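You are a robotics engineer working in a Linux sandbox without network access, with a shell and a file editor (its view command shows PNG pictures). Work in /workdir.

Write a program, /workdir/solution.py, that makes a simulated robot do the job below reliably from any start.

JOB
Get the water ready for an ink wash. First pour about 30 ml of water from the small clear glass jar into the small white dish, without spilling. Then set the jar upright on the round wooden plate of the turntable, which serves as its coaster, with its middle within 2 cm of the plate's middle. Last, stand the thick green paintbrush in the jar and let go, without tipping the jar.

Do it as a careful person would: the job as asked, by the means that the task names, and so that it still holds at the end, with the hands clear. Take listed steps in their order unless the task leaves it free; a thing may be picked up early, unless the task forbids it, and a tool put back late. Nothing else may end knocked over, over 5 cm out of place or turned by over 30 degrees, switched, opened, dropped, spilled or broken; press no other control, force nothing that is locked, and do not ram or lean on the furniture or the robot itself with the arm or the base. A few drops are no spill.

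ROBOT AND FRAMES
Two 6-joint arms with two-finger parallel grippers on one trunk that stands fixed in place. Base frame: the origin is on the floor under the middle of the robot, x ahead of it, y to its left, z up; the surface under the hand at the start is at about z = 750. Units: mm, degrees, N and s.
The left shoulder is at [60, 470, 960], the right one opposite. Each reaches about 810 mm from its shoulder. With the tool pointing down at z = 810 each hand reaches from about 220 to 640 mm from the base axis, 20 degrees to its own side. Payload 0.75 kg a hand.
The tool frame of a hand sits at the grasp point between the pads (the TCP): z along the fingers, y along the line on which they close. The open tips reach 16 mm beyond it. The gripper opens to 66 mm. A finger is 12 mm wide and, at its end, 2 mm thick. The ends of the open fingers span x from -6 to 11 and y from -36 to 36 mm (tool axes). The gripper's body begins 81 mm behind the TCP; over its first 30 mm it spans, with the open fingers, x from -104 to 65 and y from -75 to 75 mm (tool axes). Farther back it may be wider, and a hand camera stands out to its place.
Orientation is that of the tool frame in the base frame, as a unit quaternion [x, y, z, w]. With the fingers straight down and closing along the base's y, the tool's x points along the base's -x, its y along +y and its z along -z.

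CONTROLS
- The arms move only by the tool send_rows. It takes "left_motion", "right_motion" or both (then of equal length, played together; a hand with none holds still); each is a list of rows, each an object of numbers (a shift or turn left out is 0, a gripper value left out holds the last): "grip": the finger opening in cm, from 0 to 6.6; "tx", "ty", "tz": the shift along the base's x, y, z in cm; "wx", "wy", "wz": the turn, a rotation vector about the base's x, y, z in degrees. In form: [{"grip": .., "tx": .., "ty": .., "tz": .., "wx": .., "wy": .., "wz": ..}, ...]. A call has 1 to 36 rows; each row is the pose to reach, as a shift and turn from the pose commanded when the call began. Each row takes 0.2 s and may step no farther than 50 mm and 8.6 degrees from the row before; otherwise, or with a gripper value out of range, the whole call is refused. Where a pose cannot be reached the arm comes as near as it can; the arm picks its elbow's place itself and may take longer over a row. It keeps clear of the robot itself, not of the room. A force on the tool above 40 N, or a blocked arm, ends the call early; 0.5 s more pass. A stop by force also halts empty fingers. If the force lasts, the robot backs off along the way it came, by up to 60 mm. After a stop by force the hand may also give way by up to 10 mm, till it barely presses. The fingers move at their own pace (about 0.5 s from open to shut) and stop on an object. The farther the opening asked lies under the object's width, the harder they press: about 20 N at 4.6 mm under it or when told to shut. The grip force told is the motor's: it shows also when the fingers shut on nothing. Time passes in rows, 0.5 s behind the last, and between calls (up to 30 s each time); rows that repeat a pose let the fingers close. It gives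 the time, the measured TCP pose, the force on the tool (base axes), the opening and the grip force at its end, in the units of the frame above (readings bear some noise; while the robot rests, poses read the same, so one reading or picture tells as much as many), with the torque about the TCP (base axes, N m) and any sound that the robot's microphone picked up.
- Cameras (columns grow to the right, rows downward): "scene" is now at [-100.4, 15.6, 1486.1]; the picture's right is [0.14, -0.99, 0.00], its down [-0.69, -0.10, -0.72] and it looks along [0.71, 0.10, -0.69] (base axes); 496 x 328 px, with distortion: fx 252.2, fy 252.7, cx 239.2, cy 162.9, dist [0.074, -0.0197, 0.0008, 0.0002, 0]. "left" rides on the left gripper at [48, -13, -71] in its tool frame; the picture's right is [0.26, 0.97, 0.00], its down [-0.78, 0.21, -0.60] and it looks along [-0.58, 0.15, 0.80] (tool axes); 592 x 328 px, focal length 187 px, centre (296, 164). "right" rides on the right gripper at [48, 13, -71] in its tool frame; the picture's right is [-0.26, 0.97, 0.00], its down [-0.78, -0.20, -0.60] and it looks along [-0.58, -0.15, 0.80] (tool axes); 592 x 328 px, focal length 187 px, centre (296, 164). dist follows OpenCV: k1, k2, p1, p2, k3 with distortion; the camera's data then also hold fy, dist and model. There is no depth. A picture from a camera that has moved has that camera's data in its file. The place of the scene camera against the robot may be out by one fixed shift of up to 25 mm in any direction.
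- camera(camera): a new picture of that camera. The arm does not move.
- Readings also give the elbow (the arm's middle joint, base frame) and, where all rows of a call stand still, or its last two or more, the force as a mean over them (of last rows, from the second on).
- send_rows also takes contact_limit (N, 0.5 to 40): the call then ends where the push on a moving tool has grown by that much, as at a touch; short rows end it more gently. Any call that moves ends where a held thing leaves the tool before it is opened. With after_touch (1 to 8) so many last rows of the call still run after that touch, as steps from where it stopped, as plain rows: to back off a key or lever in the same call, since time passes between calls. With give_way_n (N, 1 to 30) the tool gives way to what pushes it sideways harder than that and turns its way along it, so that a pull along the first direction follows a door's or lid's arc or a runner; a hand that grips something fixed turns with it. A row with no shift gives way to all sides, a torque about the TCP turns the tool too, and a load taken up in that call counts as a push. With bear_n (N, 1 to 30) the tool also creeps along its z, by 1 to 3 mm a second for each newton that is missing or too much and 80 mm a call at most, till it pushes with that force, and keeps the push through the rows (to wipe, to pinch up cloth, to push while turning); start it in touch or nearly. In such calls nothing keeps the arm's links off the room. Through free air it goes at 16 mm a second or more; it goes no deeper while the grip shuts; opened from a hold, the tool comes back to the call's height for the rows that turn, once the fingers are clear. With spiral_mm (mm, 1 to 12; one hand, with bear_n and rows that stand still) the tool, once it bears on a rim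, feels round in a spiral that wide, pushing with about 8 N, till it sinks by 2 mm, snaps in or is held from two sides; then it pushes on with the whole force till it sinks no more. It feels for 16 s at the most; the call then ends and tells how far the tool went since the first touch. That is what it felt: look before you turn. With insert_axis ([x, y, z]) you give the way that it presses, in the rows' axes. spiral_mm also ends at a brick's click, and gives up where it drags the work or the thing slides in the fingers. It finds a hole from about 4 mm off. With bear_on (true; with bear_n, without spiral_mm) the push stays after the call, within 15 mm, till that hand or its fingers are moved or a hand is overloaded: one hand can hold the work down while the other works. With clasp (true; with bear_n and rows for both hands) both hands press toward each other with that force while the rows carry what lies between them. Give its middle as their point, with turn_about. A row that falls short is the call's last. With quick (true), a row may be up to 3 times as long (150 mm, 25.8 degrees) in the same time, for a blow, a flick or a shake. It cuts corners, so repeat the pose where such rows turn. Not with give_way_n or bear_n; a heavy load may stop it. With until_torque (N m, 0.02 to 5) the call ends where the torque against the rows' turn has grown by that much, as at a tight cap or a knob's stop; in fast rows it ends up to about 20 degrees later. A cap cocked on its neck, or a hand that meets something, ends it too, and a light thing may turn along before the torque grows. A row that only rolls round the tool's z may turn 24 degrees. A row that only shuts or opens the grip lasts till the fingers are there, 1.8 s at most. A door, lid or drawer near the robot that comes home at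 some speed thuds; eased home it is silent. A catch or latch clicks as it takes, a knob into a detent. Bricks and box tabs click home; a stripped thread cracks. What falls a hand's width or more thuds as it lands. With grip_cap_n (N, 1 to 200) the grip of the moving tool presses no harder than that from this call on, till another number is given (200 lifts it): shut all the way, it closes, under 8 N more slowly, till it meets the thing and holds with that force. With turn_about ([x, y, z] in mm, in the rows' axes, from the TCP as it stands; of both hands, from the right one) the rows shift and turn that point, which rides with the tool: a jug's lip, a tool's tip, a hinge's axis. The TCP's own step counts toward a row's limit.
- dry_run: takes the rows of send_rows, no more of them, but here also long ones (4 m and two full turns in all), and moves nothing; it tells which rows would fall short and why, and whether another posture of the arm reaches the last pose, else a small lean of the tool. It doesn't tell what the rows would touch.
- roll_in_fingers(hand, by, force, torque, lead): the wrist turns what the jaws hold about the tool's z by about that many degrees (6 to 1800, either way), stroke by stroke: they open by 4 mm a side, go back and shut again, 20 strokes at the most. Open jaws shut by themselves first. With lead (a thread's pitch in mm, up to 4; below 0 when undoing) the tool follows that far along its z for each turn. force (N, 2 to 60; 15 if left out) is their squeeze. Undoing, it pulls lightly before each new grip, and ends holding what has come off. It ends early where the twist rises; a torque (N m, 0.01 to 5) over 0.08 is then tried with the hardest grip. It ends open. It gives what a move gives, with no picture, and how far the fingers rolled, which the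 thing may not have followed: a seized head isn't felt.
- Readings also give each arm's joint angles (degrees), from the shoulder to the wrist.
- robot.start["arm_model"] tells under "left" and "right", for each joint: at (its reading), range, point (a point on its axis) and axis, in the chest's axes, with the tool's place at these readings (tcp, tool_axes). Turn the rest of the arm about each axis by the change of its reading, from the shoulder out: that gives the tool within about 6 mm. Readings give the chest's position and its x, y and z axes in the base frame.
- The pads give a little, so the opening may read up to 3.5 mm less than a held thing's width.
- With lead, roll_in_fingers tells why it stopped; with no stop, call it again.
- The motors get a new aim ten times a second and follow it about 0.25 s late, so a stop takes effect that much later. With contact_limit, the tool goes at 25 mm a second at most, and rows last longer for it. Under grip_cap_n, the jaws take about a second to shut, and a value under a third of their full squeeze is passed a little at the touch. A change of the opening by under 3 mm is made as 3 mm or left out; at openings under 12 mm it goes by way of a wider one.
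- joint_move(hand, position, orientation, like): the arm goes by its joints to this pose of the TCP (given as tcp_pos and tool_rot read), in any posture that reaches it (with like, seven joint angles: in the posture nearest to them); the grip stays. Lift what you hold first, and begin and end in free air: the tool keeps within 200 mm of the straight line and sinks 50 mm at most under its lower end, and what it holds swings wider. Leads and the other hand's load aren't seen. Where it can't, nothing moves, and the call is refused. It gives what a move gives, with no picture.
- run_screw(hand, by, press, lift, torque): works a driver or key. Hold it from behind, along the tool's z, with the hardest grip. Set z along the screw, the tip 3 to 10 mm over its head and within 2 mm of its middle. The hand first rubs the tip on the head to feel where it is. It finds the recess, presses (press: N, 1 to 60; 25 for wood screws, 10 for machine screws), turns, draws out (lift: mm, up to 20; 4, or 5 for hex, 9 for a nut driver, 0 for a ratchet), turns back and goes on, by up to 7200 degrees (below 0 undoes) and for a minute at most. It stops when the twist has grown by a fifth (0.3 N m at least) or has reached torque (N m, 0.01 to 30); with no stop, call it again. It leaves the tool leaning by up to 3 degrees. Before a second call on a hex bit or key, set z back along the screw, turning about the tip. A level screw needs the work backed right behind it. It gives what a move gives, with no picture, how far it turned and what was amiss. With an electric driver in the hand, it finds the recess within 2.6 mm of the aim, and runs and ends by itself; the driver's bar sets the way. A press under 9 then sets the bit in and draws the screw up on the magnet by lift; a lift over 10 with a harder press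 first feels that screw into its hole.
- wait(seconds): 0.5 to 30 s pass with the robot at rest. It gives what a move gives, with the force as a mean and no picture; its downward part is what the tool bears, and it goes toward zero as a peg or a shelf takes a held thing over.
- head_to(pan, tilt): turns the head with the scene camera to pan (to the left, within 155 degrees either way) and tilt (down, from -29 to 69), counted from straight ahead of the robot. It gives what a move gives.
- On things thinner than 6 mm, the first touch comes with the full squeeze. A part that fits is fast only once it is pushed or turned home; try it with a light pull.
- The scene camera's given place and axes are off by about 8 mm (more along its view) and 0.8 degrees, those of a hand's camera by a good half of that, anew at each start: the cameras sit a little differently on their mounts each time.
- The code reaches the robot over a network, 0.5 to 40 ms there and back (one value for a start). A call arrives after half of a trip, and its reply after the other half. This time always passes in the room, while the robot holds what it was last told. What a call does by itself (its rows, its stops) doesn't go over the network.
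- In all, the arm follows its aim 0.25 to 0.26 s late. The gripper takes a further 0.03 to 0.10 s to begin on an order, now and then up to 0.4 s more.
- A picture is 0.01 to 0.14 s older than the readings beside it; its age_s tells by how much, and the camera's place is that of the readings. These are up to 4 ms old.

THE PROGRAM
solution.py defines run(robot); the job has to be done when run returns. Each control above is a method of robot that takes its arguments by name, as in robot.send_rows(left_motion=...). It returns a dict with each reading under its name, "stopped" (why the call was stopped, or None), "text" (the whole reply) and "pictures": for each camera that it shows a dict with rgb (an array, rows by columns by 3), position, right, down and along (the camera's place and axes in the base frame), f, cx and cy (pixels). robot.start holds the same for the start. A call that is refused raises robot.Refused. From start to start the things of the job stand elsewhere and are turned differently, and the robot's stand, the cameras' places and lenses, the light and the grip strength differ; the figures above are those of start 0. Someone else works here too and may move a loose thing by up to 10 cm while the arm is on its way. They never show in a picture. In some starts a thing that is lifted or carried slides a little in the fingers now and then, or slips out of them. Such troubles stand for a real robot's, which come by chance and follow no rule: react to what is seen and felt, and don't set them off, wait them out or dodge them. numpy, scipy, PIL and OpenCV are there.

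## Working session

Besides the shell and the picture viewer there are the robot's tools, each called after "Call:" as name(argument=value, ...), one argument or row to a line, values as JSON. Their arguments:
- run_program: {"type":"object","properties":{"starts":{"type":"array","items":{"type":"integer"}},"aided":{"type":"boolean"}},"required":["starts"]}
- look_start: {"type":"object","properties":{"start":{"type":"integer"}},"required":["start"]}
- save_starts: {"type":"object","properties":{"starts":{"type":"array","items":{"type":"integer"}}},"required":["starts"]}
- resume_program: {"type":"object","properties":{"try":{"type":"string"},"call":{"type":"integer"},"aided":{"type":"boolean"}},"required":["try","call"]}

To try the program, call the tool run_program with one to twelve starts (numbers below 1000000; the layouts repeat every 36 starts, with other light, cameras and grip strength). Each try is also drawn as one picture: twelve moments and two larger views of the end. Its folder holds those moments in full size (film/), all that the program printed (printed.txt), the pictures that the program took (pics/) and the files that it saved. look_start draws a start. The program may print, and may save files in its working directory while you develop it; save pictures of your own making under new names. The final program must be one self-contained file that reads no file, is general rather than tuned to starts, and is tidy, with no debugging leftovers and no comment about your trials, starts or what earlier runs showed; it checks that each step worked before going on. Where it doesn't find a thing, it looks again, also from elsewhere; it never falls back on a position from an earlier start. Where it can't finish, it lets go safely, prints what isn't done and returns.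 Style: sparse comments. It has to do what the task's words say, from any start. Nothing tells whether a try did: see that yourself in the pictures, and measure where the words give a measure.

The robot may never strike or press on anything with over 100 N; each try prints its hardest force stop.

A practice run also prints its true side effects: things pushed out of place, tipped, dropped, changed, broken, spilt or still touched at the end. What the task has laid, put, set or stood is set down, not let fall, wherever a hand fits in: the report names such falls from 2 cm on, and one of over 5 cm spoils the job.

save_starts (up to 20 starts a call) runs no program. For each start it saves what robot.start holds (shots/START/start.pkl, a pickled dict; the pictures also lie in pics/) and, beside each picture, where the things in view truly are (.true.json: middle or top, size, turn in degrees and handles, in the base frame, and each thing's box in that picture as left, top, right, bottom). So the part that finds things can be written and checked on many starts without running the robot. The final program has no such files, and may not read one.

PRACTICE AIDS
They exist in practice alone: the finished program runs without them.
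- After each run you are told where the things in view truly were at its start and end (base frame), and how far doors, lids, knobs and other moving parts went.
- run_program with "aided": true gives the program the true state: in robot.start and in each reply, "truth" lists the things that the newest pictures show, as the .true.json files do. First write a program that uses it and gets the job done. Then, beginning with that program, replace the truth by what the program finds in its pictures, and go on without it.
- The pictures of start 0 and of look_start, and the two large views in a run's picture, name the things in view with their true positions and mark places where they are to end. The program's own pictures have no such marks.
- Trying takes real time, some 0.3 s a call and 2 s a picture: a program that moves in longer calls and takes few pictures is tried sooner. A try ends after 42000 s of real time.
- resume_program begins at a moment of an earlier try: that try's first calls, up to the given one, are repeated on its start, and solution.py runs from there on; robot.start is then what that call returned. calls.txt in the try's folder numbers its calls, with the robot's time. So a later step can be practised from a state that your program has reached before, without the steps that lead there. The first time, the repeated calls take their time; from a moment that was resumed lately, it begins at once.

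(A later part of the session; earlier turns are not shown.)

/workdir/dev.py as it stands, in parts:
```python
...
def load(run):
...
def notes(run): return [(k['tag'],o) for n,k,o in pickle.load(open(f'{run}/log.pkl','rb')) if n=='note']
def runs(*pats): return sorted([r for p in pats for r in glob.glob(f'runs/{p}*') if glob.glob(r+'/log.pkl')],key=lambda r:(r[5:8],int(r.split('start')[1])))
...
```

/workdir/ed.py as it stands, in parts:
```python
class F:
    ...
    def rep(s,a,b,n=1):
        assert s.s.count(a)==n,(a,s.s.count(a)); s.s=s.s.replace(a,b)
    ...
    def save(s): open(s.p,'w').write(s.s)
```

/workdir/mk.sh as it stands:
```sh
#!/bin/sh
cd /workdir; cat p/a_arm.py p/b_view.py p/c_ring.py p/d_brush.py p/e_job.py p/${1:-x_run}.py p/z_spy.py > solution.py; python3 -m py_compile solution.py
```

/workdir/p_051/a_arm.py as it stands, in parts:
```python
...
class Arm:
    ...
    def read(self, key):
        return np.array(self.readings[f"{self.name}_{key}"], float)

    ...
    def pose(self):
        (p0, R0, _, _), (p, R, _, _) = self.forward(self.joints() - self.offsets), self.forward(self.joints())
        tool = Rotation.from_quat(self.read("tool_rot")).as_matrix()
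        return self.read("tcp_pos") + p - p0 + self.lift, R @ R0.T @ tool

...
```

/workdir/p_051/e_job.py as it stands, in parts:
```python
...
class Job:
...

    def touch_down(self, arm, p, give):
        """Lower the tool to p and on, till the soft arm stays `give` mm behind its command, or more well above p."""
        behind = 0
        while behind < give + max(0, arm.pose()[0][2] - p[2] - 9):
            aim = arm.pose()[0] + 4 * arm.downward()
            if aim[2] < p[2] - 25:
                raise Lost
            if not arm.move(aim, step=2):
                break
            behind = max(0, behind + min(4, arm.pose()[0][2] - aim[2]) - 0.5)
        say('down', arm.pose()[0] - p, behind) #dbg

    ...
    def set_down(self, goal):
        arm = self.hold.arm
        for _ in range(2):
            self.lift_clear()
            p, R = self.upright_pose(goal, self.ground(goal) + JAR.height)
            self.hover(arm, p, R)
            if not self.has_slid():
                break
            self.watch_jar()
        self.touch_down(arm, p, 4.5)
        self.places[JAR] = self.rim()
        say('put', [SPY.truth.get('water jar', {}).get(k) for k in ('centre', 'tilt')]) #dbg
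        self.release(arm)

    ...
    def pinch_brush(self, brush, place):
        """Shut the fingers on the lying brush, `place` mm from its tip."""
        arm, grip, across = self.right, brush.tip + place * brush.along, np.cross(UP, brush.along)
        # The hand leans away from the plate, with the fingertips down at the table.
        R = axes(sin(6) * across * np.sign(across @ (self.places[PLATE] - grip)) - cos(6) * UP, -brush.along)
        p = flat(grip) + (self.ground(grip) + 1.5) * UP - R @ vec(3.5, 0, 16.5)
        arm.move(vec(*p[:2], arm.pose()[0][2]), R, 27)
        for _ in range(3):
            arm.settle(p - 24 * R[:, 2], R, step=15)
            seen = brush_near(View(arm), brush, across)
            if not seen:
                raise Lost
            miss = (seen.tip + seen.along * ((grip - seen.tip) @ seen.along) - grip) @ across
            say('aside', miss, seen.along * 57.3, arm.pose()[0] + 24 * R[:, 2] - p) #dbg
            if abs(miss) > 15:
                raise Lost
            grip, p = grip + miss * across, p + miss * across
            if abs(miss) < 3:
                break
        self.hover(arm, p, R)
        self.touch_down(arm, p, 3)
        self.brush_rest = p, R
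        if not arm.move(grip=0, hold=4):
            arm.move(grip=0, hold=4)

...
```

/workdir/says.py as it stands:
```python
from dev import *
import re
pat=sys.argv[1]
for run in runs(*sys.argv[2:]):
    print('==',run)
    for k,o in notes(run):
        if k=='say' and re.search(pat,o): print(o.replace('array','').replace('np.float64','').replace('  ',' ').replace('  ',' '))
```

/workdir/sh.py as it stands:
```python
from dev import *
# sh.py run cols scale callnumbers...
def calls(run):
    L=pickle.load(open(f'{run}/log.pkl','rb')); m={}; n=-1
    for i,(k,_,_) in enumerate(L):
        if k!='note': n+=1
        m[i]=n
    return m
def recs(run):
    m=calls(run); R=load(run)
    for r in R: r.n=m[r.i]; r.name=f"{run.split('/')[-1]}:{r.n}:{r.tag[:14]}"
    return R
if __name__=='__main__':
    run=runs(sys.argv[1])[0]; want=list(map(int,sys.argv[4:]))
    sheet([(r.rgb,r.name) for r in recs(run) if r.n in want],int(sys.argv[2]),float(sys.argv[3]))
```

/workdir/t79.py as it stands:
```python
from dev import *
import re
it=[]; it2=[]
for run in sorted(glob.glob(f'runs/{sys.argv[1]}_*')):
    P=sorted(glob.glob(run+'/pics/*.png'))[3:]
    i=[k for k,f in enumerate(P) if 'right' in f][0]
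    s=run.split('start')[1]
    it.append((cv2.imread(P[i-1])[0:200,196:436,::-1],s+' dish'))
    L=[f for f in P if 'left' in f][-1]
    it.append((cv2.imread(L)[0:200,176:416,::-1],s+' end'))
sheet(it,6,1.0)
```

Call:
run_program(
  starts=[348,349,350,351,352,353,354,355,356,357,358,359],
)

```text
start 348: the program ran to its end; ended at 218 s after 141 calls; force stops 0; side effects: none; picture: runs/051_start348/film.png
truly, at the start (base frame, mm): water jar middle [527.0, 107.0, 794.0], turned -88.0 degrees; mixing dish middle [477.0, 230.0, 765.0], turned -116.0 degrees; turntable top [470.0, -100.0, 795.0], turned -90.0 degrees; ink brush middle [470.0, -250.0, 756.0], turned -90.0 degrees; turntable plate middle [470.0, -100.0, 788.0], turned to -0.0 degrees (shut 0.0, open 360.0)
truly, at the end (base frame, mm): water jar middle [472.0, -100.0, 839.0], turned -113.0 degrees; mixing dish middle [477.0, 230.0, 765.0], turned -116.0 degrees; turntable top [470.0, -100.0, 795.0], turned -92.0 degrees; ink brush middle [476.0, -82.0, 880.0], turned -72.0 degrees
truly, parts that move: turntable plate turns from 0 (shut) to 360 (open) degrees: -0 at the start, -2.3 to 1.1 on the way, -2.3 at the end
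The dish holds about 30 ml.

start 349: the program ran to its end; ended at 218 s after 144 calls; force stops 0; side effects: none; picture: runs/051_start349/film.png
truly, at the start (base frame, mm): water jar middle [376.0, 141.0, 794.0], turned -30.0 degrees; mixing dish middle [471.0, 328.0, 765.0], turned -146.0 degrees; turntable top [470.0, -100.0, 795.0], turned -90.0 degrees; ink brush middle [470.0, -250.0, 756.0], turned -90.0 degrees; turntable plate middle [470.0, -100.0, 788.0], turned to -0.0 degrees (shut 0.0, open 360.0)
truly, at the end (base frame, mm): water jar middle [467.0, -98.0, 839.0], turned -44.0 degrees; mixing dish middle [471.0, 328.0, 765.0], turned -146.0 degrees; turntable top [470.0, -100.0, 795.0], turned -96.0 degrees; ink brush middle [470.0, -80.0, 880.0], turned -80.0 degrees
truly, parts that move: turntable plate turns from 0 (shut) to 360 (open) degrees: -0 at the start, -6.4 to 0.3 on the way, -6.3 at the end
The dish holds about 34 ml.

start 350: the program ran to its end; ended at 175 s after 113 calls; force stops 0; side effects: none; picture: runs/051_start350/film.png
truly, at the start (base frame, mm): water jar middle [573.0, 146.0, 794.0], turned 165.0 degrees; mixing dish middle [371.0, 346.0, 765.0], turned -139.0 degrees; turntable top [470.0, -50.0, 795.0], turned -90.0 degrees; ink brush middle [470.0, -200.0, 756.0], turned -90.0 degrees; turntable plate middle [470.0, -50.0, 788.0], turned to -0.0 degrees (shut 0.0, open 360.0)
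truly, at the end (base frame, mm): water jar middle [469.0, -49.0, 839.0], turned 144.0 degrees; mixing dish middle [371.0, 346.0, 765.0], turned -140.0 degrees; turntable top [470.0, -50.0, 795.0], turned -94.0 degrees; ink brush middle [470.0, -31.0, 880.0], turned -60.0 degrees
truly, parts that move: turntable plate turns from 0 (shut) to 360 (open) degrees: -0 at the start, -4.1 to -0 on the way, -3.9 at the end
The dish holds about 33 ml.

start 351: the program ran to its end; ended at 209 s after 137 calls; force stops 0; side effects: none; picture: runs/051_start351/film.png
truly, at the start (base frame, mm): water jar middle [338.0, 121.0, 794.0], turned 48.0 degrees; mixing dish middle [494.0, 99.0, 765.0], turned 2.0 degrees; turntable top [420.0, -100.0, 795.0], turned -90.0 degrees; ink brush middle [420.0, -250.0, 756.0], turned -90.0 degrees; turntable plate middle [420.0, -100.0, 788.0], turned to -0.0 degrees (shut 0.0, open 360.0)
truly, at the end (base frame, mm): water jar middle [421.0, -99.0, 839.0], turned 37.0 degrees; mixing dish middle [494.0, 99.0, 765.0], turned 2.0 degrees; turntable top [420.0, -100.0, 795.0], turned -86.0 degrees; ink brush middle [423.0, -80.0, 880.0], turned -78.0 degrees; turntable plate middle [420.0, -100.0, 788.0], turned to 4.5 degrees (shut 0.0, open 360.0)
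truly, parts that move: turntable plate turns from 0 (shut) to 360 (open) degrees: -0 at the start, -0 to 5.5 on the way, 4.5 at the end
The dish holds about 28 ml.

start 352: the program ran to its end; ended at 225 s after 147 calls; force stops 0; side effects: none; picture: runs/051_start352/film.png
truly, at the start (base frame, mm): water jar middle [429.0, 172.0, 794.0], turned -57.0 degrees; mixing dish middle [583.0, 265.0, 765.0], turned -173.0 degrees; turntable top [520.0, -100.0, 795.0], turned -90.0 degrees; ink brush middle [520.0, -250.0, 756.0], turned -90.0 degrees; turntable plate middle [520.0, -100.0, 788.0], turned to -0.0 degrees (shut 0.0, open 360.0)
truly, at the end (base frame, mm): water jar middle [518.0, -99.0, 839.0], turned -79.0 degrees; mixing dish middle [583.0, 265.0, 765.0], turned -173.0 degrees; turntable top [520.0, -100.0, 795.0], turned -86.0 degrees; ink brush middle [523.0, -81.0, 880.0], turned -58.0 degrees
truly, parts that move: turntable plate turns from 0 (shut) to 360 (open) degrees: -0 at the start, -0 to 4.5 on the way, 4.5 at the end
The dish holds about 33 ml.

start 353: the program ran to its end; ended at 285 s after 212 calls; force stops 0; side effects: none; picture: runs/051_start353/film.png
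truly, at the start (base frame, mm): water jar middle [570.0, 94.0, 794.0], turned -25.0 degrees; mixing dish middle [542.0, 245.0, 765.0], turned -26.0 degrees; turntable top [520.0, -50.0, 795.0], turned -90.0 degrees; ink brush middle [520.0, -200.0, 756.0], turned -90.0 degrees; turntable plate middle [520.0, -50.0, 788.0], turned to -0.0 degrees (shut 0.0, open 360.0)
truly, at the end (base frame, mm): water jar middle [522.0, -53.0, 839.0], turned -41.0 degrees; mixing dish middle [542.0, 245.0, 765.0], turned -26.0 degrees; turntable top [520.0, -50.0, 795.0], turned -92.0 degrees; ink brush middle [526.0, -35.0, 880.0], turned -131.0 degrees
truly, parts that move: turntable plate turns from 0 (shut) to 360 (open) degrees: -0 at the start, -1.6 to 0.5 on the way, -1.6 at the end
The dish holds about 30 ml.

start 354: the program ran to its end; ended at 215 s after 136 calls; force stops 0; side effects: none; picture: runs/051_start354/film.png
truly, at the start (base frame, mm): water jar middle [435.0, 83.0, 794.0], turned -78.0 degrees; mixing dish middle [460.0, 202.0, 765.0], turned 178.0 degrees; turntable top [470.0, -100.0, 795.0], turned -90.0 degrees; ink brush middle [470.0, -250.0, 756.0], turned -90.0 degrees; turntable plate middle [470.0, -100.0, 788.0], turned to -0.0 degrees (shut 0.0, open 360.0)
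truly, at the end (base frame, mm): water jar middle [469.0, -101.0, 839.0], turned -90.0 degrees; mixing dish middle [460.0, 202.0, 765.0], turned 178.0 degrees; turntable top [470.0, -100.0, 795.0], turned -87.0 degrees; ink brush middle [475.0, -83.0, 880.0], turned -77.0 degrees
truly, parts that move: turntable plate turns from 0 (shut) to 360 (open) degrees: -0 at the start, -0.4 to 3.1 on the way, 3.1 at the end
The dish holds about 31 ml.

start 355: the program ran to its end; ended at 187 s after 123 calls; force stops 0; side effects: none; picture: runs/051_start355/film.png
truly, at the start (base frame, mm): water jar middle [470.0, 159.0, 794.0], turned -20.0 degrees; mixing dish middle [379.0, 284.0, 765.0], turned -23.0 degrees; turntable top [420.0, -50.0, 795.0], turned -90.0 degrees; ink brush middle [420.0, -200.0, 756.0], turned -90.0 degrees; turntable plate middle [420.0, -50.0, 788.0], turned to -0.0 degrees (shut 0.0, open 360.0)
truly, at the end (base frame, mm): water jar middle [419.0, -48.0, 839.0], turned -32.0 degrees; mixing dish middle [379.0, 284.0, 765.0], turned -23.0 degrees; turntable top [420.0, -50.0, 795.0], turned -88.0 degrees; ink brush middle [409.0, -32.0, 880.0], turned -84.0 degrees
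truly, parts that move: turntable plate turns from 0 (shut) to 360 (open) degrees: -0 at the start, -0 to 2.2 on the way, 2.2 at the end
The dish holds about 33 ml.

start 356: the program ran to its end; ended at 287 s after 191 calls; force stops 0; side effects: none; picture: runs/051_start356/film.png
truly, at the start (base frame, mm): water jar middle [436.0, 77.0, 794.0], turned 100.0 degrees; mixing dish middle [574.0, 304.0, 765.0], turned 38.0 degrees; turntable top [470.0, -150.0, 795.0], turned -90.0 degrees; ink brush middle [470.0, -300.0, 756.0], turned -90.0 degrees; turntable plate middle [470.0, -150.0, 788.0], turned to -0.0 degrees (shut 0.0, open 360.0)
truly, at the end (base frame, mm): water jar middle [473.0, -148.0, 839.0], turned 85.0 degrees; mixing dish middle [574.0, 304.0, 765.0], turned 38.0 degrees; turntable top [470.0, -150.0, 795.0], turned -92.0 degrees; ink brush middle [482.0, -132.0, 880.0], turned -85.0 degrees; turntable plate middle [470.0, -150.0, 788.0], turned to -1.8 degrees (shut 0.0, open 360.0)
truly, parts that move: turntable plate turns from 0 (shut) to 360 (open) degrees: -0 at the start, -1.8 to -0 on the way, -1.8 at the end
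The dish holds about 31 ml.

start 357: the program ran to its end; ended at 216 s after 143 calls; force stops 0; side effects: none; picture: runs/051_start357/film.png
truly, at the start (base frame, mm): water jar middle [322.0, 125.0, 794.0], turned 87.0 degrees; mixing dish middle [431.0, 242.0, 765.0], turned -82.0 degrees; turntable top [420.0, -150.0, 795.0], turned -90.0 degrees; ink brush middle [420.0, -300.0, 756.0], turned -90.0 degrees; turntable plate middle [420.0, -150.0, 788.0], turned to -0.0 degrees (shut 0.0, open 360.0)
truly, at the end (base frame, mm): water jar middle [416.0, -152.0, 839.0], turned 72.0 degrees; mixing dish middle [431.0, 242.0, 765.0], turned -82.0 degrees; turntable top [420.0, -150.0, 795.0], turned -90.0 degrees; ink brush middle [421.0, -134.0, 880.0], turned -79.0 degrees; turntable plate middle [420.0, -150.0, 788.0], turned to 0.1 degrees (shut 0.0, open 360.0)
truly, parts that move: turntable plate turns from 0 (shut) to 360 (open) degrees: -0 at the start, -0 to 1.7 on the way, 0.1 at the end
The dish holds about 29 ml.

start 358: the program ran to its end; ended at 216 s after 144 calls; force stops 0; side effects: none; picture: runs/051_start358/film.png
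truly, at the start (base frame, mm): water jar middle [375.0, 97.0, 794.0], turned 66.0 degrees; mixing dish middle [509.0, 245.0, 765.0], turned -88.0 degrees; turntable top [420.0, -150.0, 795.0], turned -90.0 degrees; ink brush middle [420.0, -300.0, 756.0], turned -90.0 degrees; turntable plate middle [420.0, -150.0, 788.0], turned to -0.0 degrees (shut 0.0, open 360.0)
truly, at the end (base frame, mm): water jar middle [420.0, -150.0, 839.0], turned 44.0 degrees; mixing dish middle [509.0, 245.0, 765.0], turned -88.0 degrees; turntable top [420.0, -150.0, 795.0], turned -91.0 degrees; ink brush middle [426.0, -132.0, 880.0], turned -63.0 degrees; turntable plate middle [420.0, -150.0, 788.0], turned to -1.1 degrees (shut 0.0, open 360.0)
truly, parts that move: turntable plate turns from 0 (shut) to 360 (open) degrees: -0 at the start, -3.8 to -0 on the way, -1.1 at the end
The dish holds about 29 ml.

start 359: the program ran to its end; ended at 220 s after 146 calls; force stops 0; side effects: none; picture: runs/051_start359/film.png
truly, at the start (base frame, mm): water jar middle [374.0, 143.0, 794.0], turned -133.0 degrees; mixing dish middle [388.0, 323.0, 765.0], turned -150.0 degrees; turntable top [470.0, -100.0, 795.0], turned -90.0 degrees; ink brush middle [470.0, -250.0, 756.0], turned -90.0 degrees; turntable plate middle [470.0, -100.0, 788.0], turned to -0.0 degrees (shut 0.0, open 360.0)
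truly, at the end (base frame, mm): water jar middle [474.0, -98.0, 839.0], turned -143.0 degrees; mixing dish middle [388.0, 323.0, 765.0], turned -150.0 degrees; turntable top [470.0, -100.0, 795.0], turned -91.0 degrees; ink brush middle [478.0, -80.0, 880.0], turned -78.0 degrees; turntable plate middle [470.0, -100.0, 788.0], turned to -0.6 degrees (shut 0.0, open 360.0)
truly, parts that move: turntable plate turns from 0 (shut) to 360 (open) degrees: -0 at the start, -0.8 to 0.8 on the way, -0.6 at the end
The dish holds about 31 ml.
```

```bash
cd /workdir && rm -f v/a.png && python3 t79.py 051 && cat pk.py; ls runs/051_start353 runs/051_start353/film; for s in 353 356; do ls runs/051_start$s/pics/*.png | sed 's/.*\///; s/.png//' | tr '\n' ' '; echo; done
```

```text
from dev import *
# pk.py run cols scale picnumbers...
run=glob.glob('runs/'+sys.argv[1])[0]
it=[(cv2.imread(f)[...,::-1],f.split('/')[-1]) for n in sys.argv[4:] for f in glob.glob(f'{run}/pics/{int(n):03d}_*.png')]
sheet(it,int(sys.argv[2]),float(sys.argv[3]))
runs/051_start353:
calls.txt
film
film.png
pics
printed.txt
solution.py

runs/051_start353/film:
00_0s.png
01_26s.png
02_49s.png
03_68s.png
04_87s.png
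05_107s.png
06_125s.png
07_150s.png
08_179s.png
09_210s.png
10_246s.png
11_285s.png
000_left 000_right 000_scene 003_left 006_left 009_left 011_left 013_left 016_left 018_left 021_left 023_left 026_left 028_left 031_left 035_left 039_left 041_left 044_left 046_left 050_left 052_left 055_left 057_left 060_left 071_left 074_left 079_right 081_right 084_right 086_right 089_right 091_right 094_right 096_right 099_right 101_right 113_right 115_right 118_right 120_right 122_right 124_right 130_right 133_right 146_right 149_right 151_right 156_right 158_right 172_right 174_right 176_right 179_right 183_right 197_right 199_right 201_right 206_right 221_left 223_left 227_left 230_left 239_left 242_right 
000_left 000_right 000_scene 003_left 006_left 008_left 011_left 013_left 015_left 018_left 021_left 023_left 026_left 028_left 031_left 034_left 039_left 052_left 054_left 057_left 059_left 061_left 064_left 066_left 069_left 071_left 074_left 076_left 079_left 082_left 084_left 087_left 089_left 093_left 095_left 098_left 100_left 102_left 104_left 117_left 120_left 124_right 127_right 129_right 131_right 134_right 136_right 139_right 141_right 144_right 146_right 148_right 151_right 156_right 168_right 170_right 173_right 175_right 177_right 179_right 184_right 189_right 201_left 203_left 206_left 209_left 218_left 221_right 
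```

View /workdir/v/a.png

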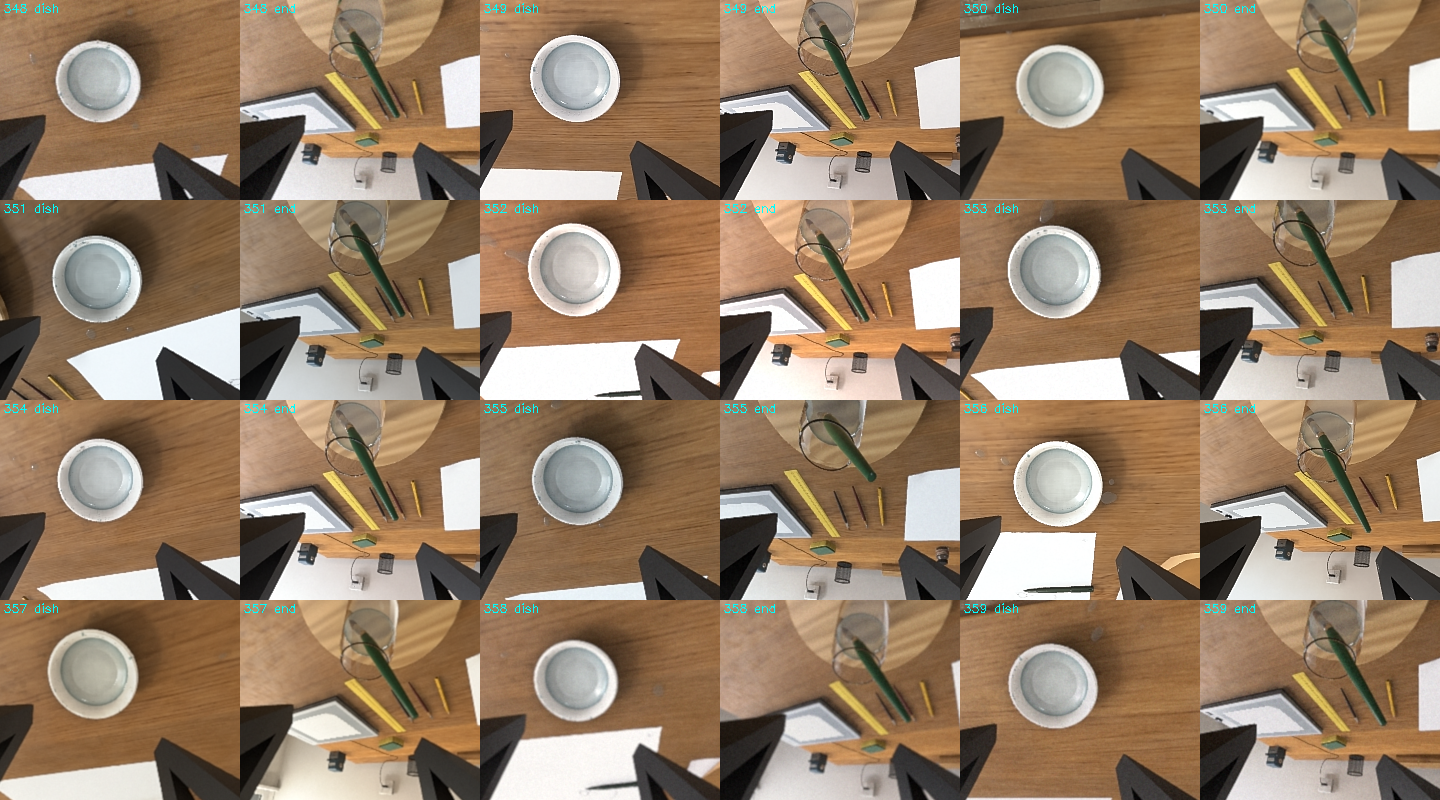

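View /workdir/runs/051_start353/film.png

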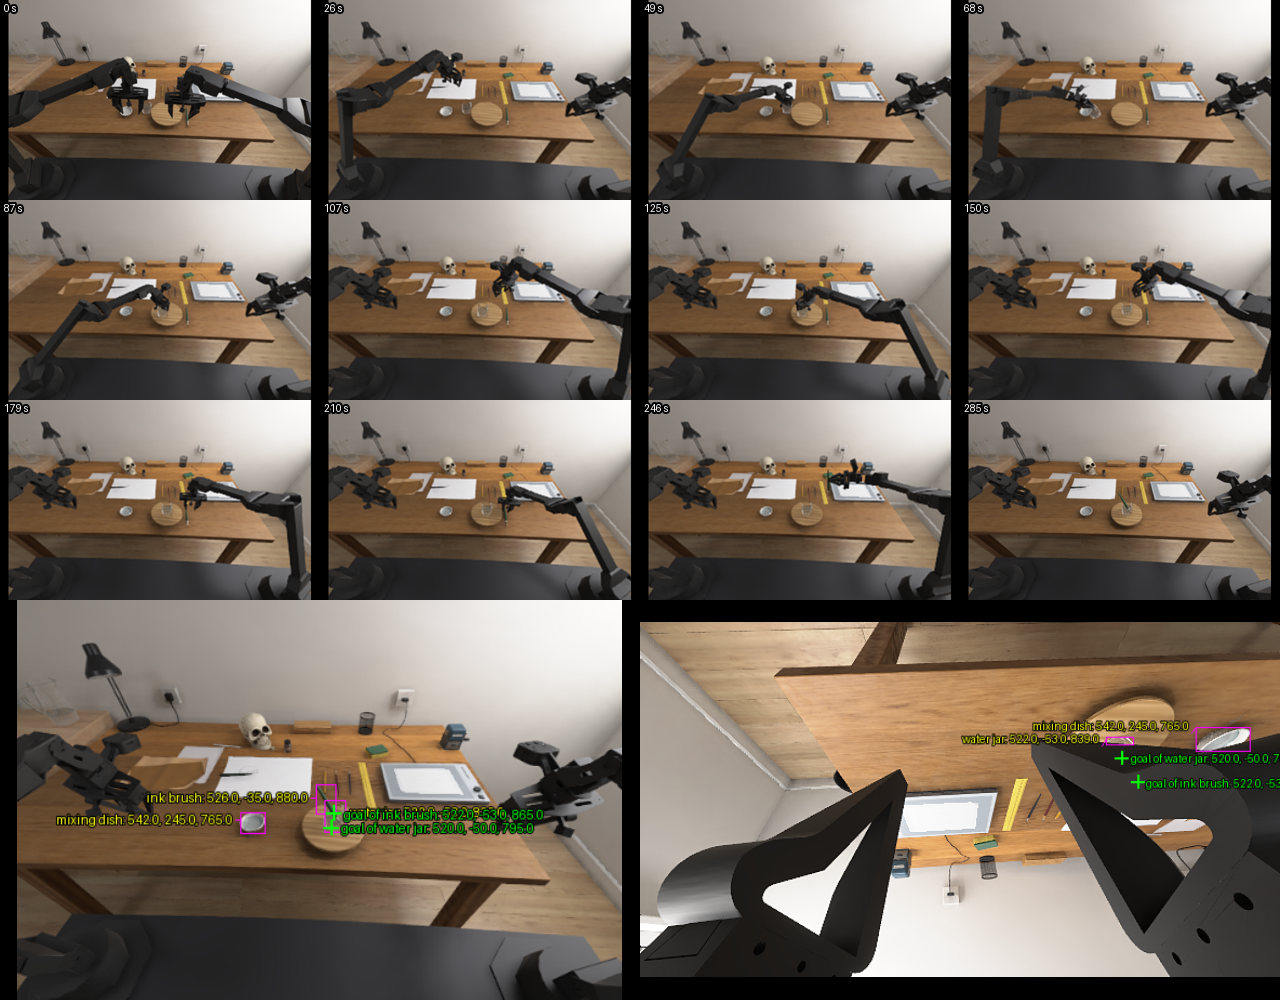

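```bash
cd /workdir && rm -f v/a.png v/b.png && python3 pk.py 051_start353 4 0.62 124 130 133 146 151 156 158 172 176 179 183 197 201 206 221 223 && mv v/a.png v/b.png && python3 pk.py 051_start356 4 0.62 26 28 31 34 39 52 61 64; grep -v "send_rows$\|camera$" runs/051_start353/calls.txt runs/051_start356/calls.txt | head
```

```text
(no output)
```

View /workdir/v/b.png

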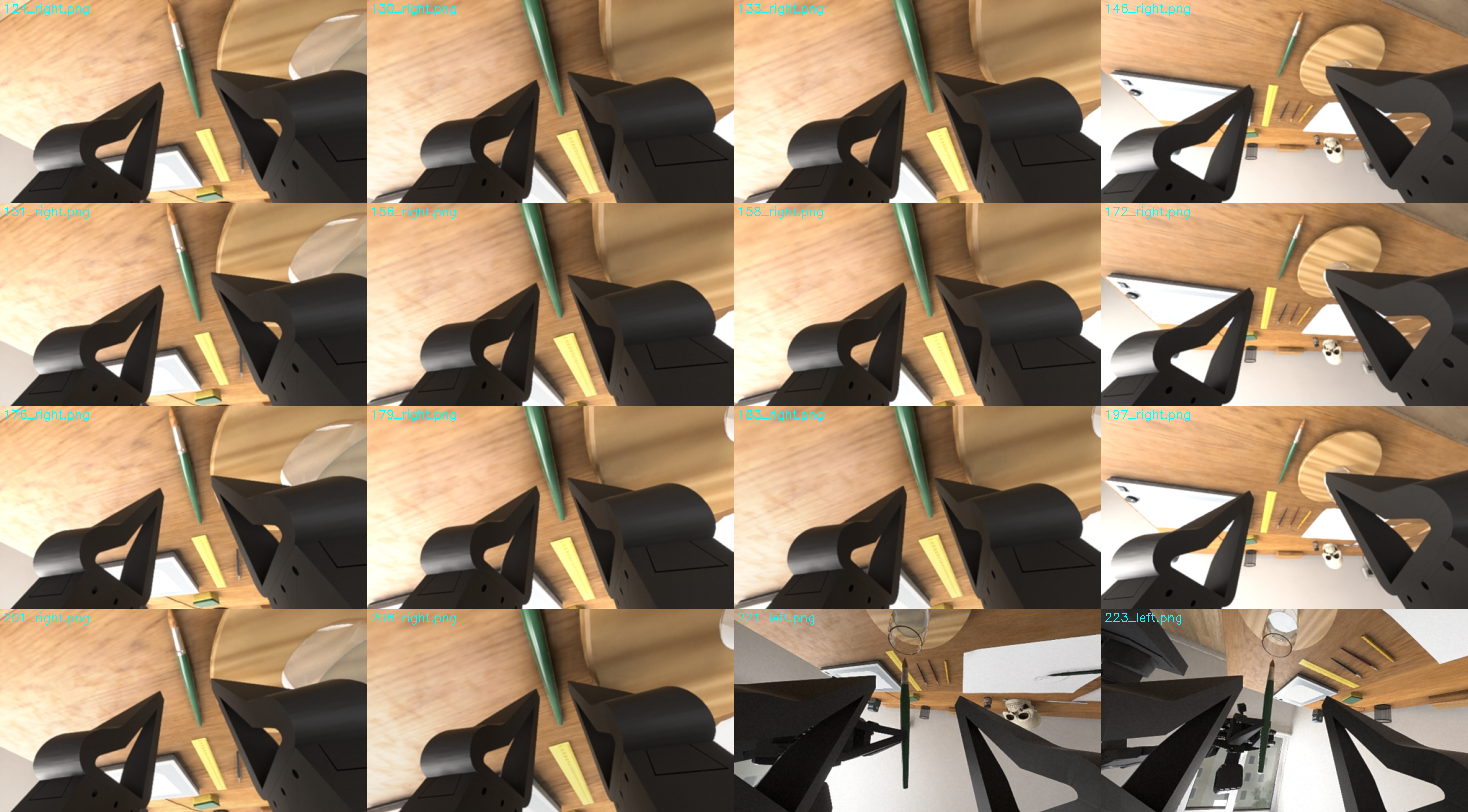

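View /workdir/v/a.png

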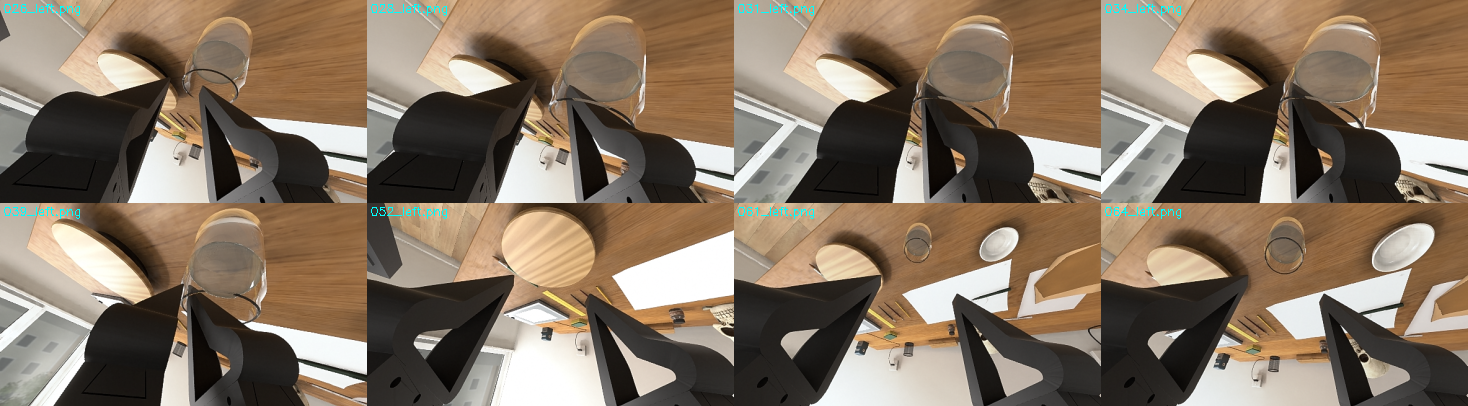

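```bash
cd /workdir && ./mk.sh && echo ok
```

```text
ok
```

Call:
run_program(
  starts=[353],
  aided=true,
)

```text
start 353: the program ran to its end; ended at 224 s after 148 calls; force stops 0; side effects: none; picture: runs/052_start353/film.png
truly, at the start (base frame, mm): water jar middle [570.0, 94.0, 794.0], turned -25.0 degrees; mixing dish middle [542.0, 245.0, 765.0], turned -26.0 degrees; turntable top [520.0, -50.0, 795.0], turned -90.0 degrees; ink brush middle [520.0, -200.0, 756.0], turned -90.0 degrees; turntable plate middle [520.0, -50.0, 788.0], turned to -0.0 degrees (shut 0.0, open 360.0)
truly, at the end (base frame, mm): water jar middle [517.0, -48.0, 839.0], turned -40.0 degrees; mixing dish middle [542.0, 245.0, 765.0], turned -26.0 degrees; ink brush middle [519.0, -29.0, 880.0], turned -78.0 degrees
truly, parts that move: turntable plate turns from 0 (shut) to 360 (open) degrees: -0 at the start, -0 to 7.3 on the way, 7.3 at the end
The dish holds about 30 ml.
```

```bash
cd /workdir && cp final_051.py solution.py; python3 says.py 'aside|down|width|RECOVER' 052_start353 | cut -c1-160; python3 - <<'E'
from sh import *
import re
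rows=[]
for run in runs('04','05'):
    N=[o for k,o in notes(run) if k=='say']
    for i,o in enumerate(N):
        if '] aside' in o and i+2<len(N) and '] down' in N[i+1]:
            v=[float(x) for x in re.findall(r'-?\d+\.?\d*',N[i+1])]
            rows.append((v[3],v[4],v[1],N[i+2][:60],run[5:]))
rows.sort(key=lambda r:-r[0])
print(len(rows),np.percentile([r[0] for r in rows],(0,10,50,90,100)))
for r in rows[:16]: print(r)
print([ (r[0],r[4]) for r in rows if 'RECOVER' in r[3]])
E
```

```text
== runs/052_start353
[56] down [ 3.1 -3. -0.2] 4.70
[91] down [-1.9 2.6 -0.3] 4.78
[110] aside -3.45 [57.3 -1.4 0. ] [-1.2 -1.3 0. ]
[113] aside -0.49 [57.3 -1.5 0. ] [ 0.9 -1.3 0.8]
[121] down [ 2.1 0.9 -5.6] 5.70
[124] width 9.50
79 [-10.1  -8.5  -6.5  -3.6   8.6]
(8.6, 3.31, 6.3, '[152] RECOVER [\'  File "solution.py", line 653, in go\', \'   ', '049_start303')
(8.4, 3.1, 6.3, '[114] RECOVER [\'  File "solution.py", line 655, in go\', \'   ', '044_start28')
(0.1, 3.38, 2.7, '[87] width 9.30', '044_start319')
(-0.5, 3.38, 3.3, '[162] width 9.60', '047_start343')
(-1.9, 3.62, 3.7, '[121] width 9.30', '040_start10')
(-2.2, 4.41, -4.1, '[114] width 10.00', '044_start58')
(-2.5, 5.39, 4.4, '[172] down [-4.8  1.1 -5.4] 5.81', '050_start19')
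(-3.5, 3.95, 6.3, '[158] width 9.00', '042_start10')
(-3.6, 3.59, 4.4, '[116] width 9.40', '040_start28')
(-3.9, 5.49, -3.3, '[178] width 9.80', '050_start28')
(-4.0, 4.83, 2.9, '[122] width 9.60', '041_start23')
(-4.1, 5.47, 1.3, '[139] width 9.50', '044_start28')
(-4.1, 5.93, 8.8, '[126] width 9.00', '044_start313')
(-4.3, 3.2, 3.1, '[162] width 9.60', '043_start32')
(-4.3, 5.88, 4.1, '[80] width 9.40', '050_start9')
(-4.4, 4.62, 7.2, '[275] width 9.00', '043_start87')
[(8.6, '049_start303'), (8.4, '044_start28'), (-5.9, '044_start87'), (-6.3, '049_start87'), (-6.5, '044_start306'), (-6.7, '048_start307'), (-9.0, '040_start77'), (-9.1, '048_start331')]
```

```bash
cd /workdir && awk '$1>=104 && $1<=196 {printf "%s:%s%s ", $1,$2,($4=="camera"?"C":"")} END{print ""}' runs/051_start353/calls.txt; echo; awk '$1>=104 && $1<=128 {printf "%s:%s%s ", $1,$2,($4=="camera"?"C":"")} END{print ""}' runs/052_start353/calls.txt; python3 - <<'E'
from sh import *
for run,lo,hi in (('runs/052_start353',111,124),('runs/044_start28',106,114)):
    L=pickle.load(open(run+'/log.pkl','rb')); n=-1
    for k,a,o in L:
        if k=='note': continue
        n+=1
        if lo<=n<=hi and k=='send_rows': print(n,a['tag'][:22],o['right_tcp_pos'],o['right_gripper_width'],o['right_joint angles'])
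E
```

```text
104:156.3C 105:157.3 106:158.6 107:159.3 108:160.2 109:160.2C 110:160.9 111:161.6 112:161.6C 113:162.8 114:163.5 115:164.6 116:165.8 117:166.9 118:168.6 119:169.9 120:171.2 121:173.4 122:174.9 123:176.8 124:176.8C 125:178.8 126:178.8C 127:180.0 128:180.0C 129:181.2 130:182.5 131:183.2 132:184.1 133:184.1C 134:185.0 135:185.0C 136:186.1 137:187.2 138:188.4 139:189.5 140:190.6 141:192.3 142:193.7 143:195.0 144:197.1 145:198.9 146:200.9 147:200.9C 148:202.8 149:202.9C 150:203.8 151:203.8C 152:204.8 153:206.1 154:206.1C 155:207.0 156:207.7 157:208.4 158:208.4C 159:209.6 160:210.3 161:211.0 162:212.2 163:213.3 164:215.0 165:216.3 166:217.6 167:219.8 168:221.3 169:223.0 170:223.1C 171:225.0 172:225.0C 173:226.1 174:226.1C 175:227.1 176:228.4 177:229.1 178:229.9 179:229.9C 180:230.9 181:232.0 182:233.1 183:234.3 184:235.4 185:236.5 186:237.6 187:239.3 188:240.7 189:245.6 190:248.1 191:251.1 192:251.1C 193:253.6 194:253.6C 195:255.1 196:255.8 

104:161.1 105:161.1C 106:162.0 107:163.1 108:163.9 109:164.7 110:164.7C 111:165.4 112:166.2 113:166.2C 114:167.3 115:168.5 116:169.6 117:170.7 118:171.8 119:172.9 120:174.1 121:175.2 122:176.9 123:178.2 124:179.2 125:184.3 126:187.0 127:190.0 128:190.0C 
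111 pinch_brush<take_brush [552.5, -205.1, 794.1] 26.9 [27.3, 52.4, 0.0, 57.6, 2.9, 69.2, 29.0]
112 pinch_brush<take_brush [553.2, -208.7, 796.2] 26.9 [27.0, 51.4, 0.0, 59.1, 2.7, 68.0, 28.2]
114 go<hover [552.8, -205.9, 785.0] 26.9 [27.4, 52.9, 0.0, 58.5, 2.3, 67.3, 29.2]
115 touch_down<pinch_brush [553.8, -204.9, 782.1] 26.9 [27.5, 53.1, 0.0, 58.5, 2.3, 66.7, 29.2]
116 touch_down<pinch_brush [554.5, -204.7, 779.4] 26.9 [27.5, 53.4, 0.0, 58.5, 2.3, 66.3, 29.2]
117 touch_down<pinch_brush [554.8, -204.3, 775.8] 26.9 [27.5, 53.8, 0.0, 58.5, 2.3, 65.8, 29.2]
118 touch_down<pinch_brush [555.3, -204.3, 772.6] 26.9 [27.5, 54.1, 0.0, 58.5, 2.3, 65.3, 29.2]
119 touch_down<pinch_brush [554.9, -204.3, 767.3] 26.9 [27.5, 54.7, 0.0, 58.5, 2.3, 65.0, 29.2]
120 touch_down<pinch_brush [554.5, -204.3, 766.0] 27.4 [27.5, 54.8, 0.0, 58.6, 2.4, 64.9, 29.2]
121 touch_down<pinch_brush [554.6, -204.2, 766.0] 27.7 [27.5, 54.8, 0.0, 58.6, 2.4, 64.8, 29.2]
122 pinch_brush<take_brush [555.9, -206.7, 765.3] 9.5 [27.2, 54.9, 0.0, 58.5, 2.4, 64.9, 28.7]
123 go<take_brush [552.7, -205.2, 786.4] 9.5 [27.5, 52.9, 0.0, 58.1, 2.3, 67.9, 29.3]
124 go<take_brush [555.5, -207.3, 793.3] 9.5 [27.2, 52.7, 0.0, 57.0, 2.3, 69.3, 29.0]
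106 pinch_brush<take_brush [550.6, -252.5, 793.7] 27.0 [23.5, 45.3, 0.0, 71.6, 1.3, 59.2, 24.4]
107 pinch_brush<take_brush [553.8, -252.1, 794.4] 27.0 [23.4, 45.9, 0.0, 70.2, 1.3, 60.1, 24.8]
109 go<hover [549.6, -251.5, 778.2] 27.0 [23.5, 47.1, 0.0, 71.4, 1.8, 58.1, 23.9]
110 go<hover [554.7, -249.9, 782.3] 27.0 [23.8, 47.2, 0.0, 70.2, 0.7, 58.3, 24.7]
111 touch_down<pinch_brush [558.6, -248.0, 781.4] 27.0 [23.8, 47.5, 0.0, 70.0, 0.7, 57.3, 24.8]
112 touch_down<pinch_brush [558.9, -247.4, 778.5] 27.0 [23.9, 47.8, 0.0, 70.0, 0.7, 56.8, 24.9]
113 pinch_brush<take_brush [558.7, -247.3, 778.0] 0.0 [23.9, 47.9, 0.0, 70.1, 0.7, 56.8, 24.9]
114 go<take_brush [555.7, -248.3, 803.8] 0.0 [23.9, 45.4, 0.0, 69.3, 0.6, 61.0, 24.9]
```

```bash
cd /workdir && PYTHONPATH=. python3 - <<'E'
from ed import F
f=F('p/e_job.py')
f.rep('''    def touch_down(self, arm, p, give):
        """Lower the tool to p and on, till the soft arm stays `give` mm behind its command, or more well above p."""
        behind = 0
        while behind < give + max(0, arm.pose()[0][2] - p[2] - 9):
''','''    def touch_down(self, arm, p, give, expected):
        """Lower the tool to p and on, till the soft arm stays `give` mm behind its command.

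        Friction also holds it back, so it takes more while the tool is over `expected` mm above p.
        """
        behind = 0
        while behind < give + max(0, arm.pose()[0][2] - p[2] - expected):
''')
f.rep("self.touch_down(arm, p, 4.5)","self.touch_down(arm, p, 4.5, 9)")
f.save()
s=open('p/e_job.py').read(); print(s.count("self.touch_down(arm, p, 3)"))
open('p/e_job.py','w').write(s.replace("self.touch_down(arm, p, 3)","self.touch_down(arm, p, 3, -3)"))
E
python3 - <<'E'
from sh import *
import re
rows=[]
for run in runs('04','05'):
    N=[o for k,o in notes(run) if k=='say']
    for i,o in enumerate(N[:-1]):
        if '] down' in o and '] put' in N[i+1] and 'None' not in N[i+1]:
            v=[float(x) for x in re.findall(r'-?\d+\.?\d*',o)]; w=[float(x) for x in re.findall(r'-?\d+\.?\d*',N[i+1])]
            rows.append((w[3]-(839 if w[3]>825 else 794),w[4],v[3],v[4],run[5:]))
rows.sort(key=lambda r:-r[0])
print(len(rows),np.percentile([r[2] for r in rows],(0,10,50,90,100)))
for r in rows[:10]: print(r)
E
python3 final.py; ./mk.sh
```

```text
2
160 [-4.6 -0.7  0.7  5.3  9. ]
(9.0, 1.0, 9.0, 4.63, '049_start339')
(8.0, 2.0, 6.7, 4.93, '044_start33')
(7.0, 16.0, -4.6, 7.78, '043_start87')
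(6.0, 2.0, 9.0, 4.82, '041_start22')
(6.0, 2.0, 7.3, 6.12, '043_start23')
(5.0, 1.0, 5.3, 5.65, '041_start303')
(5.0, 1.0, 6.1, 5.17, '049_start303')
(4.0, 7.0, 8.1, 4.92, '041_start307')
(4.0, 1.0, 4.6, 4.64, '047_start336')
(4.0, 1.0, 3.9, 4.75, '050_start2')
undefined set()
unused {None, '__init__', '_', 'run'}
unused attrs set()
1248 lines
```

```bash
cd /workdir && python3 - <<'E'
from sh import *
import re
rows=[]
for run in runs('04','05'):
    N=[o for k,o in notes(run) if k=='say']
    for i,o in enumerate(N[:-1]):
        if '] down' in o and '] put' in N[i+1] and 'None' not in N[i+1]:
            v=[float(x) for x in re.findall(r'-?\d+\.?\d*',o)]; w=[float(x) for x in re.findall(r'-?\d+\.?\d*',N[i+1])]
            rows.append((w[3]-(839 if w[3]>825 else 794),w[4],v[3],v[4]))
A=np.array(rows)
for lo,hi in ((-9,-1),(-1,1),(1,3),(3,5),(5,7),(7,12)):
    m=(A[:,2]>=lo)&(A[:,2]<hi); print(lo,hi,m.sum(),'true heights',sorted(A[m,0].astype(int).tolist()) if m.sum()<25 else np.bincount(A[m,0].clip(0).astype(int)),'tilt',A[m,1].mean().round(1))
E
```

```text
-9 -1 8 true heights [0, 0, 0, 0, 1, 1, 1, 7] tilt 2.6
-1 1 85 true heights [80  5] tilt 0.4
1 3 34 true heights [19 13  2] tilt 1.1
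3 5 13 true heights [0, 0, 0, 0, 1, 2, 2, 2, 2, 2, 3, 4, 4] tilt 2.5
5 7 14 true heights [0, 1, 1, 1, 2, 2, 2, 2, 2, 3, 3, 5, 5, 8] tilt 2.9
7 12 6 true heights [3, 3, 4, 6, 6, 9] tilt 4.2
```

```bash
cd /workdir && sed -i 's/self.touch_down(arm, p, 4.5, 9)/self.touch_down(arm, p, 4.5, 5)/' p/e_job.py && python3 final.py && ./mk.sh
```

```text
undefined set()
unused {None, '_', 'run', '__init__'}
unused attrs set()
1248 lines
```

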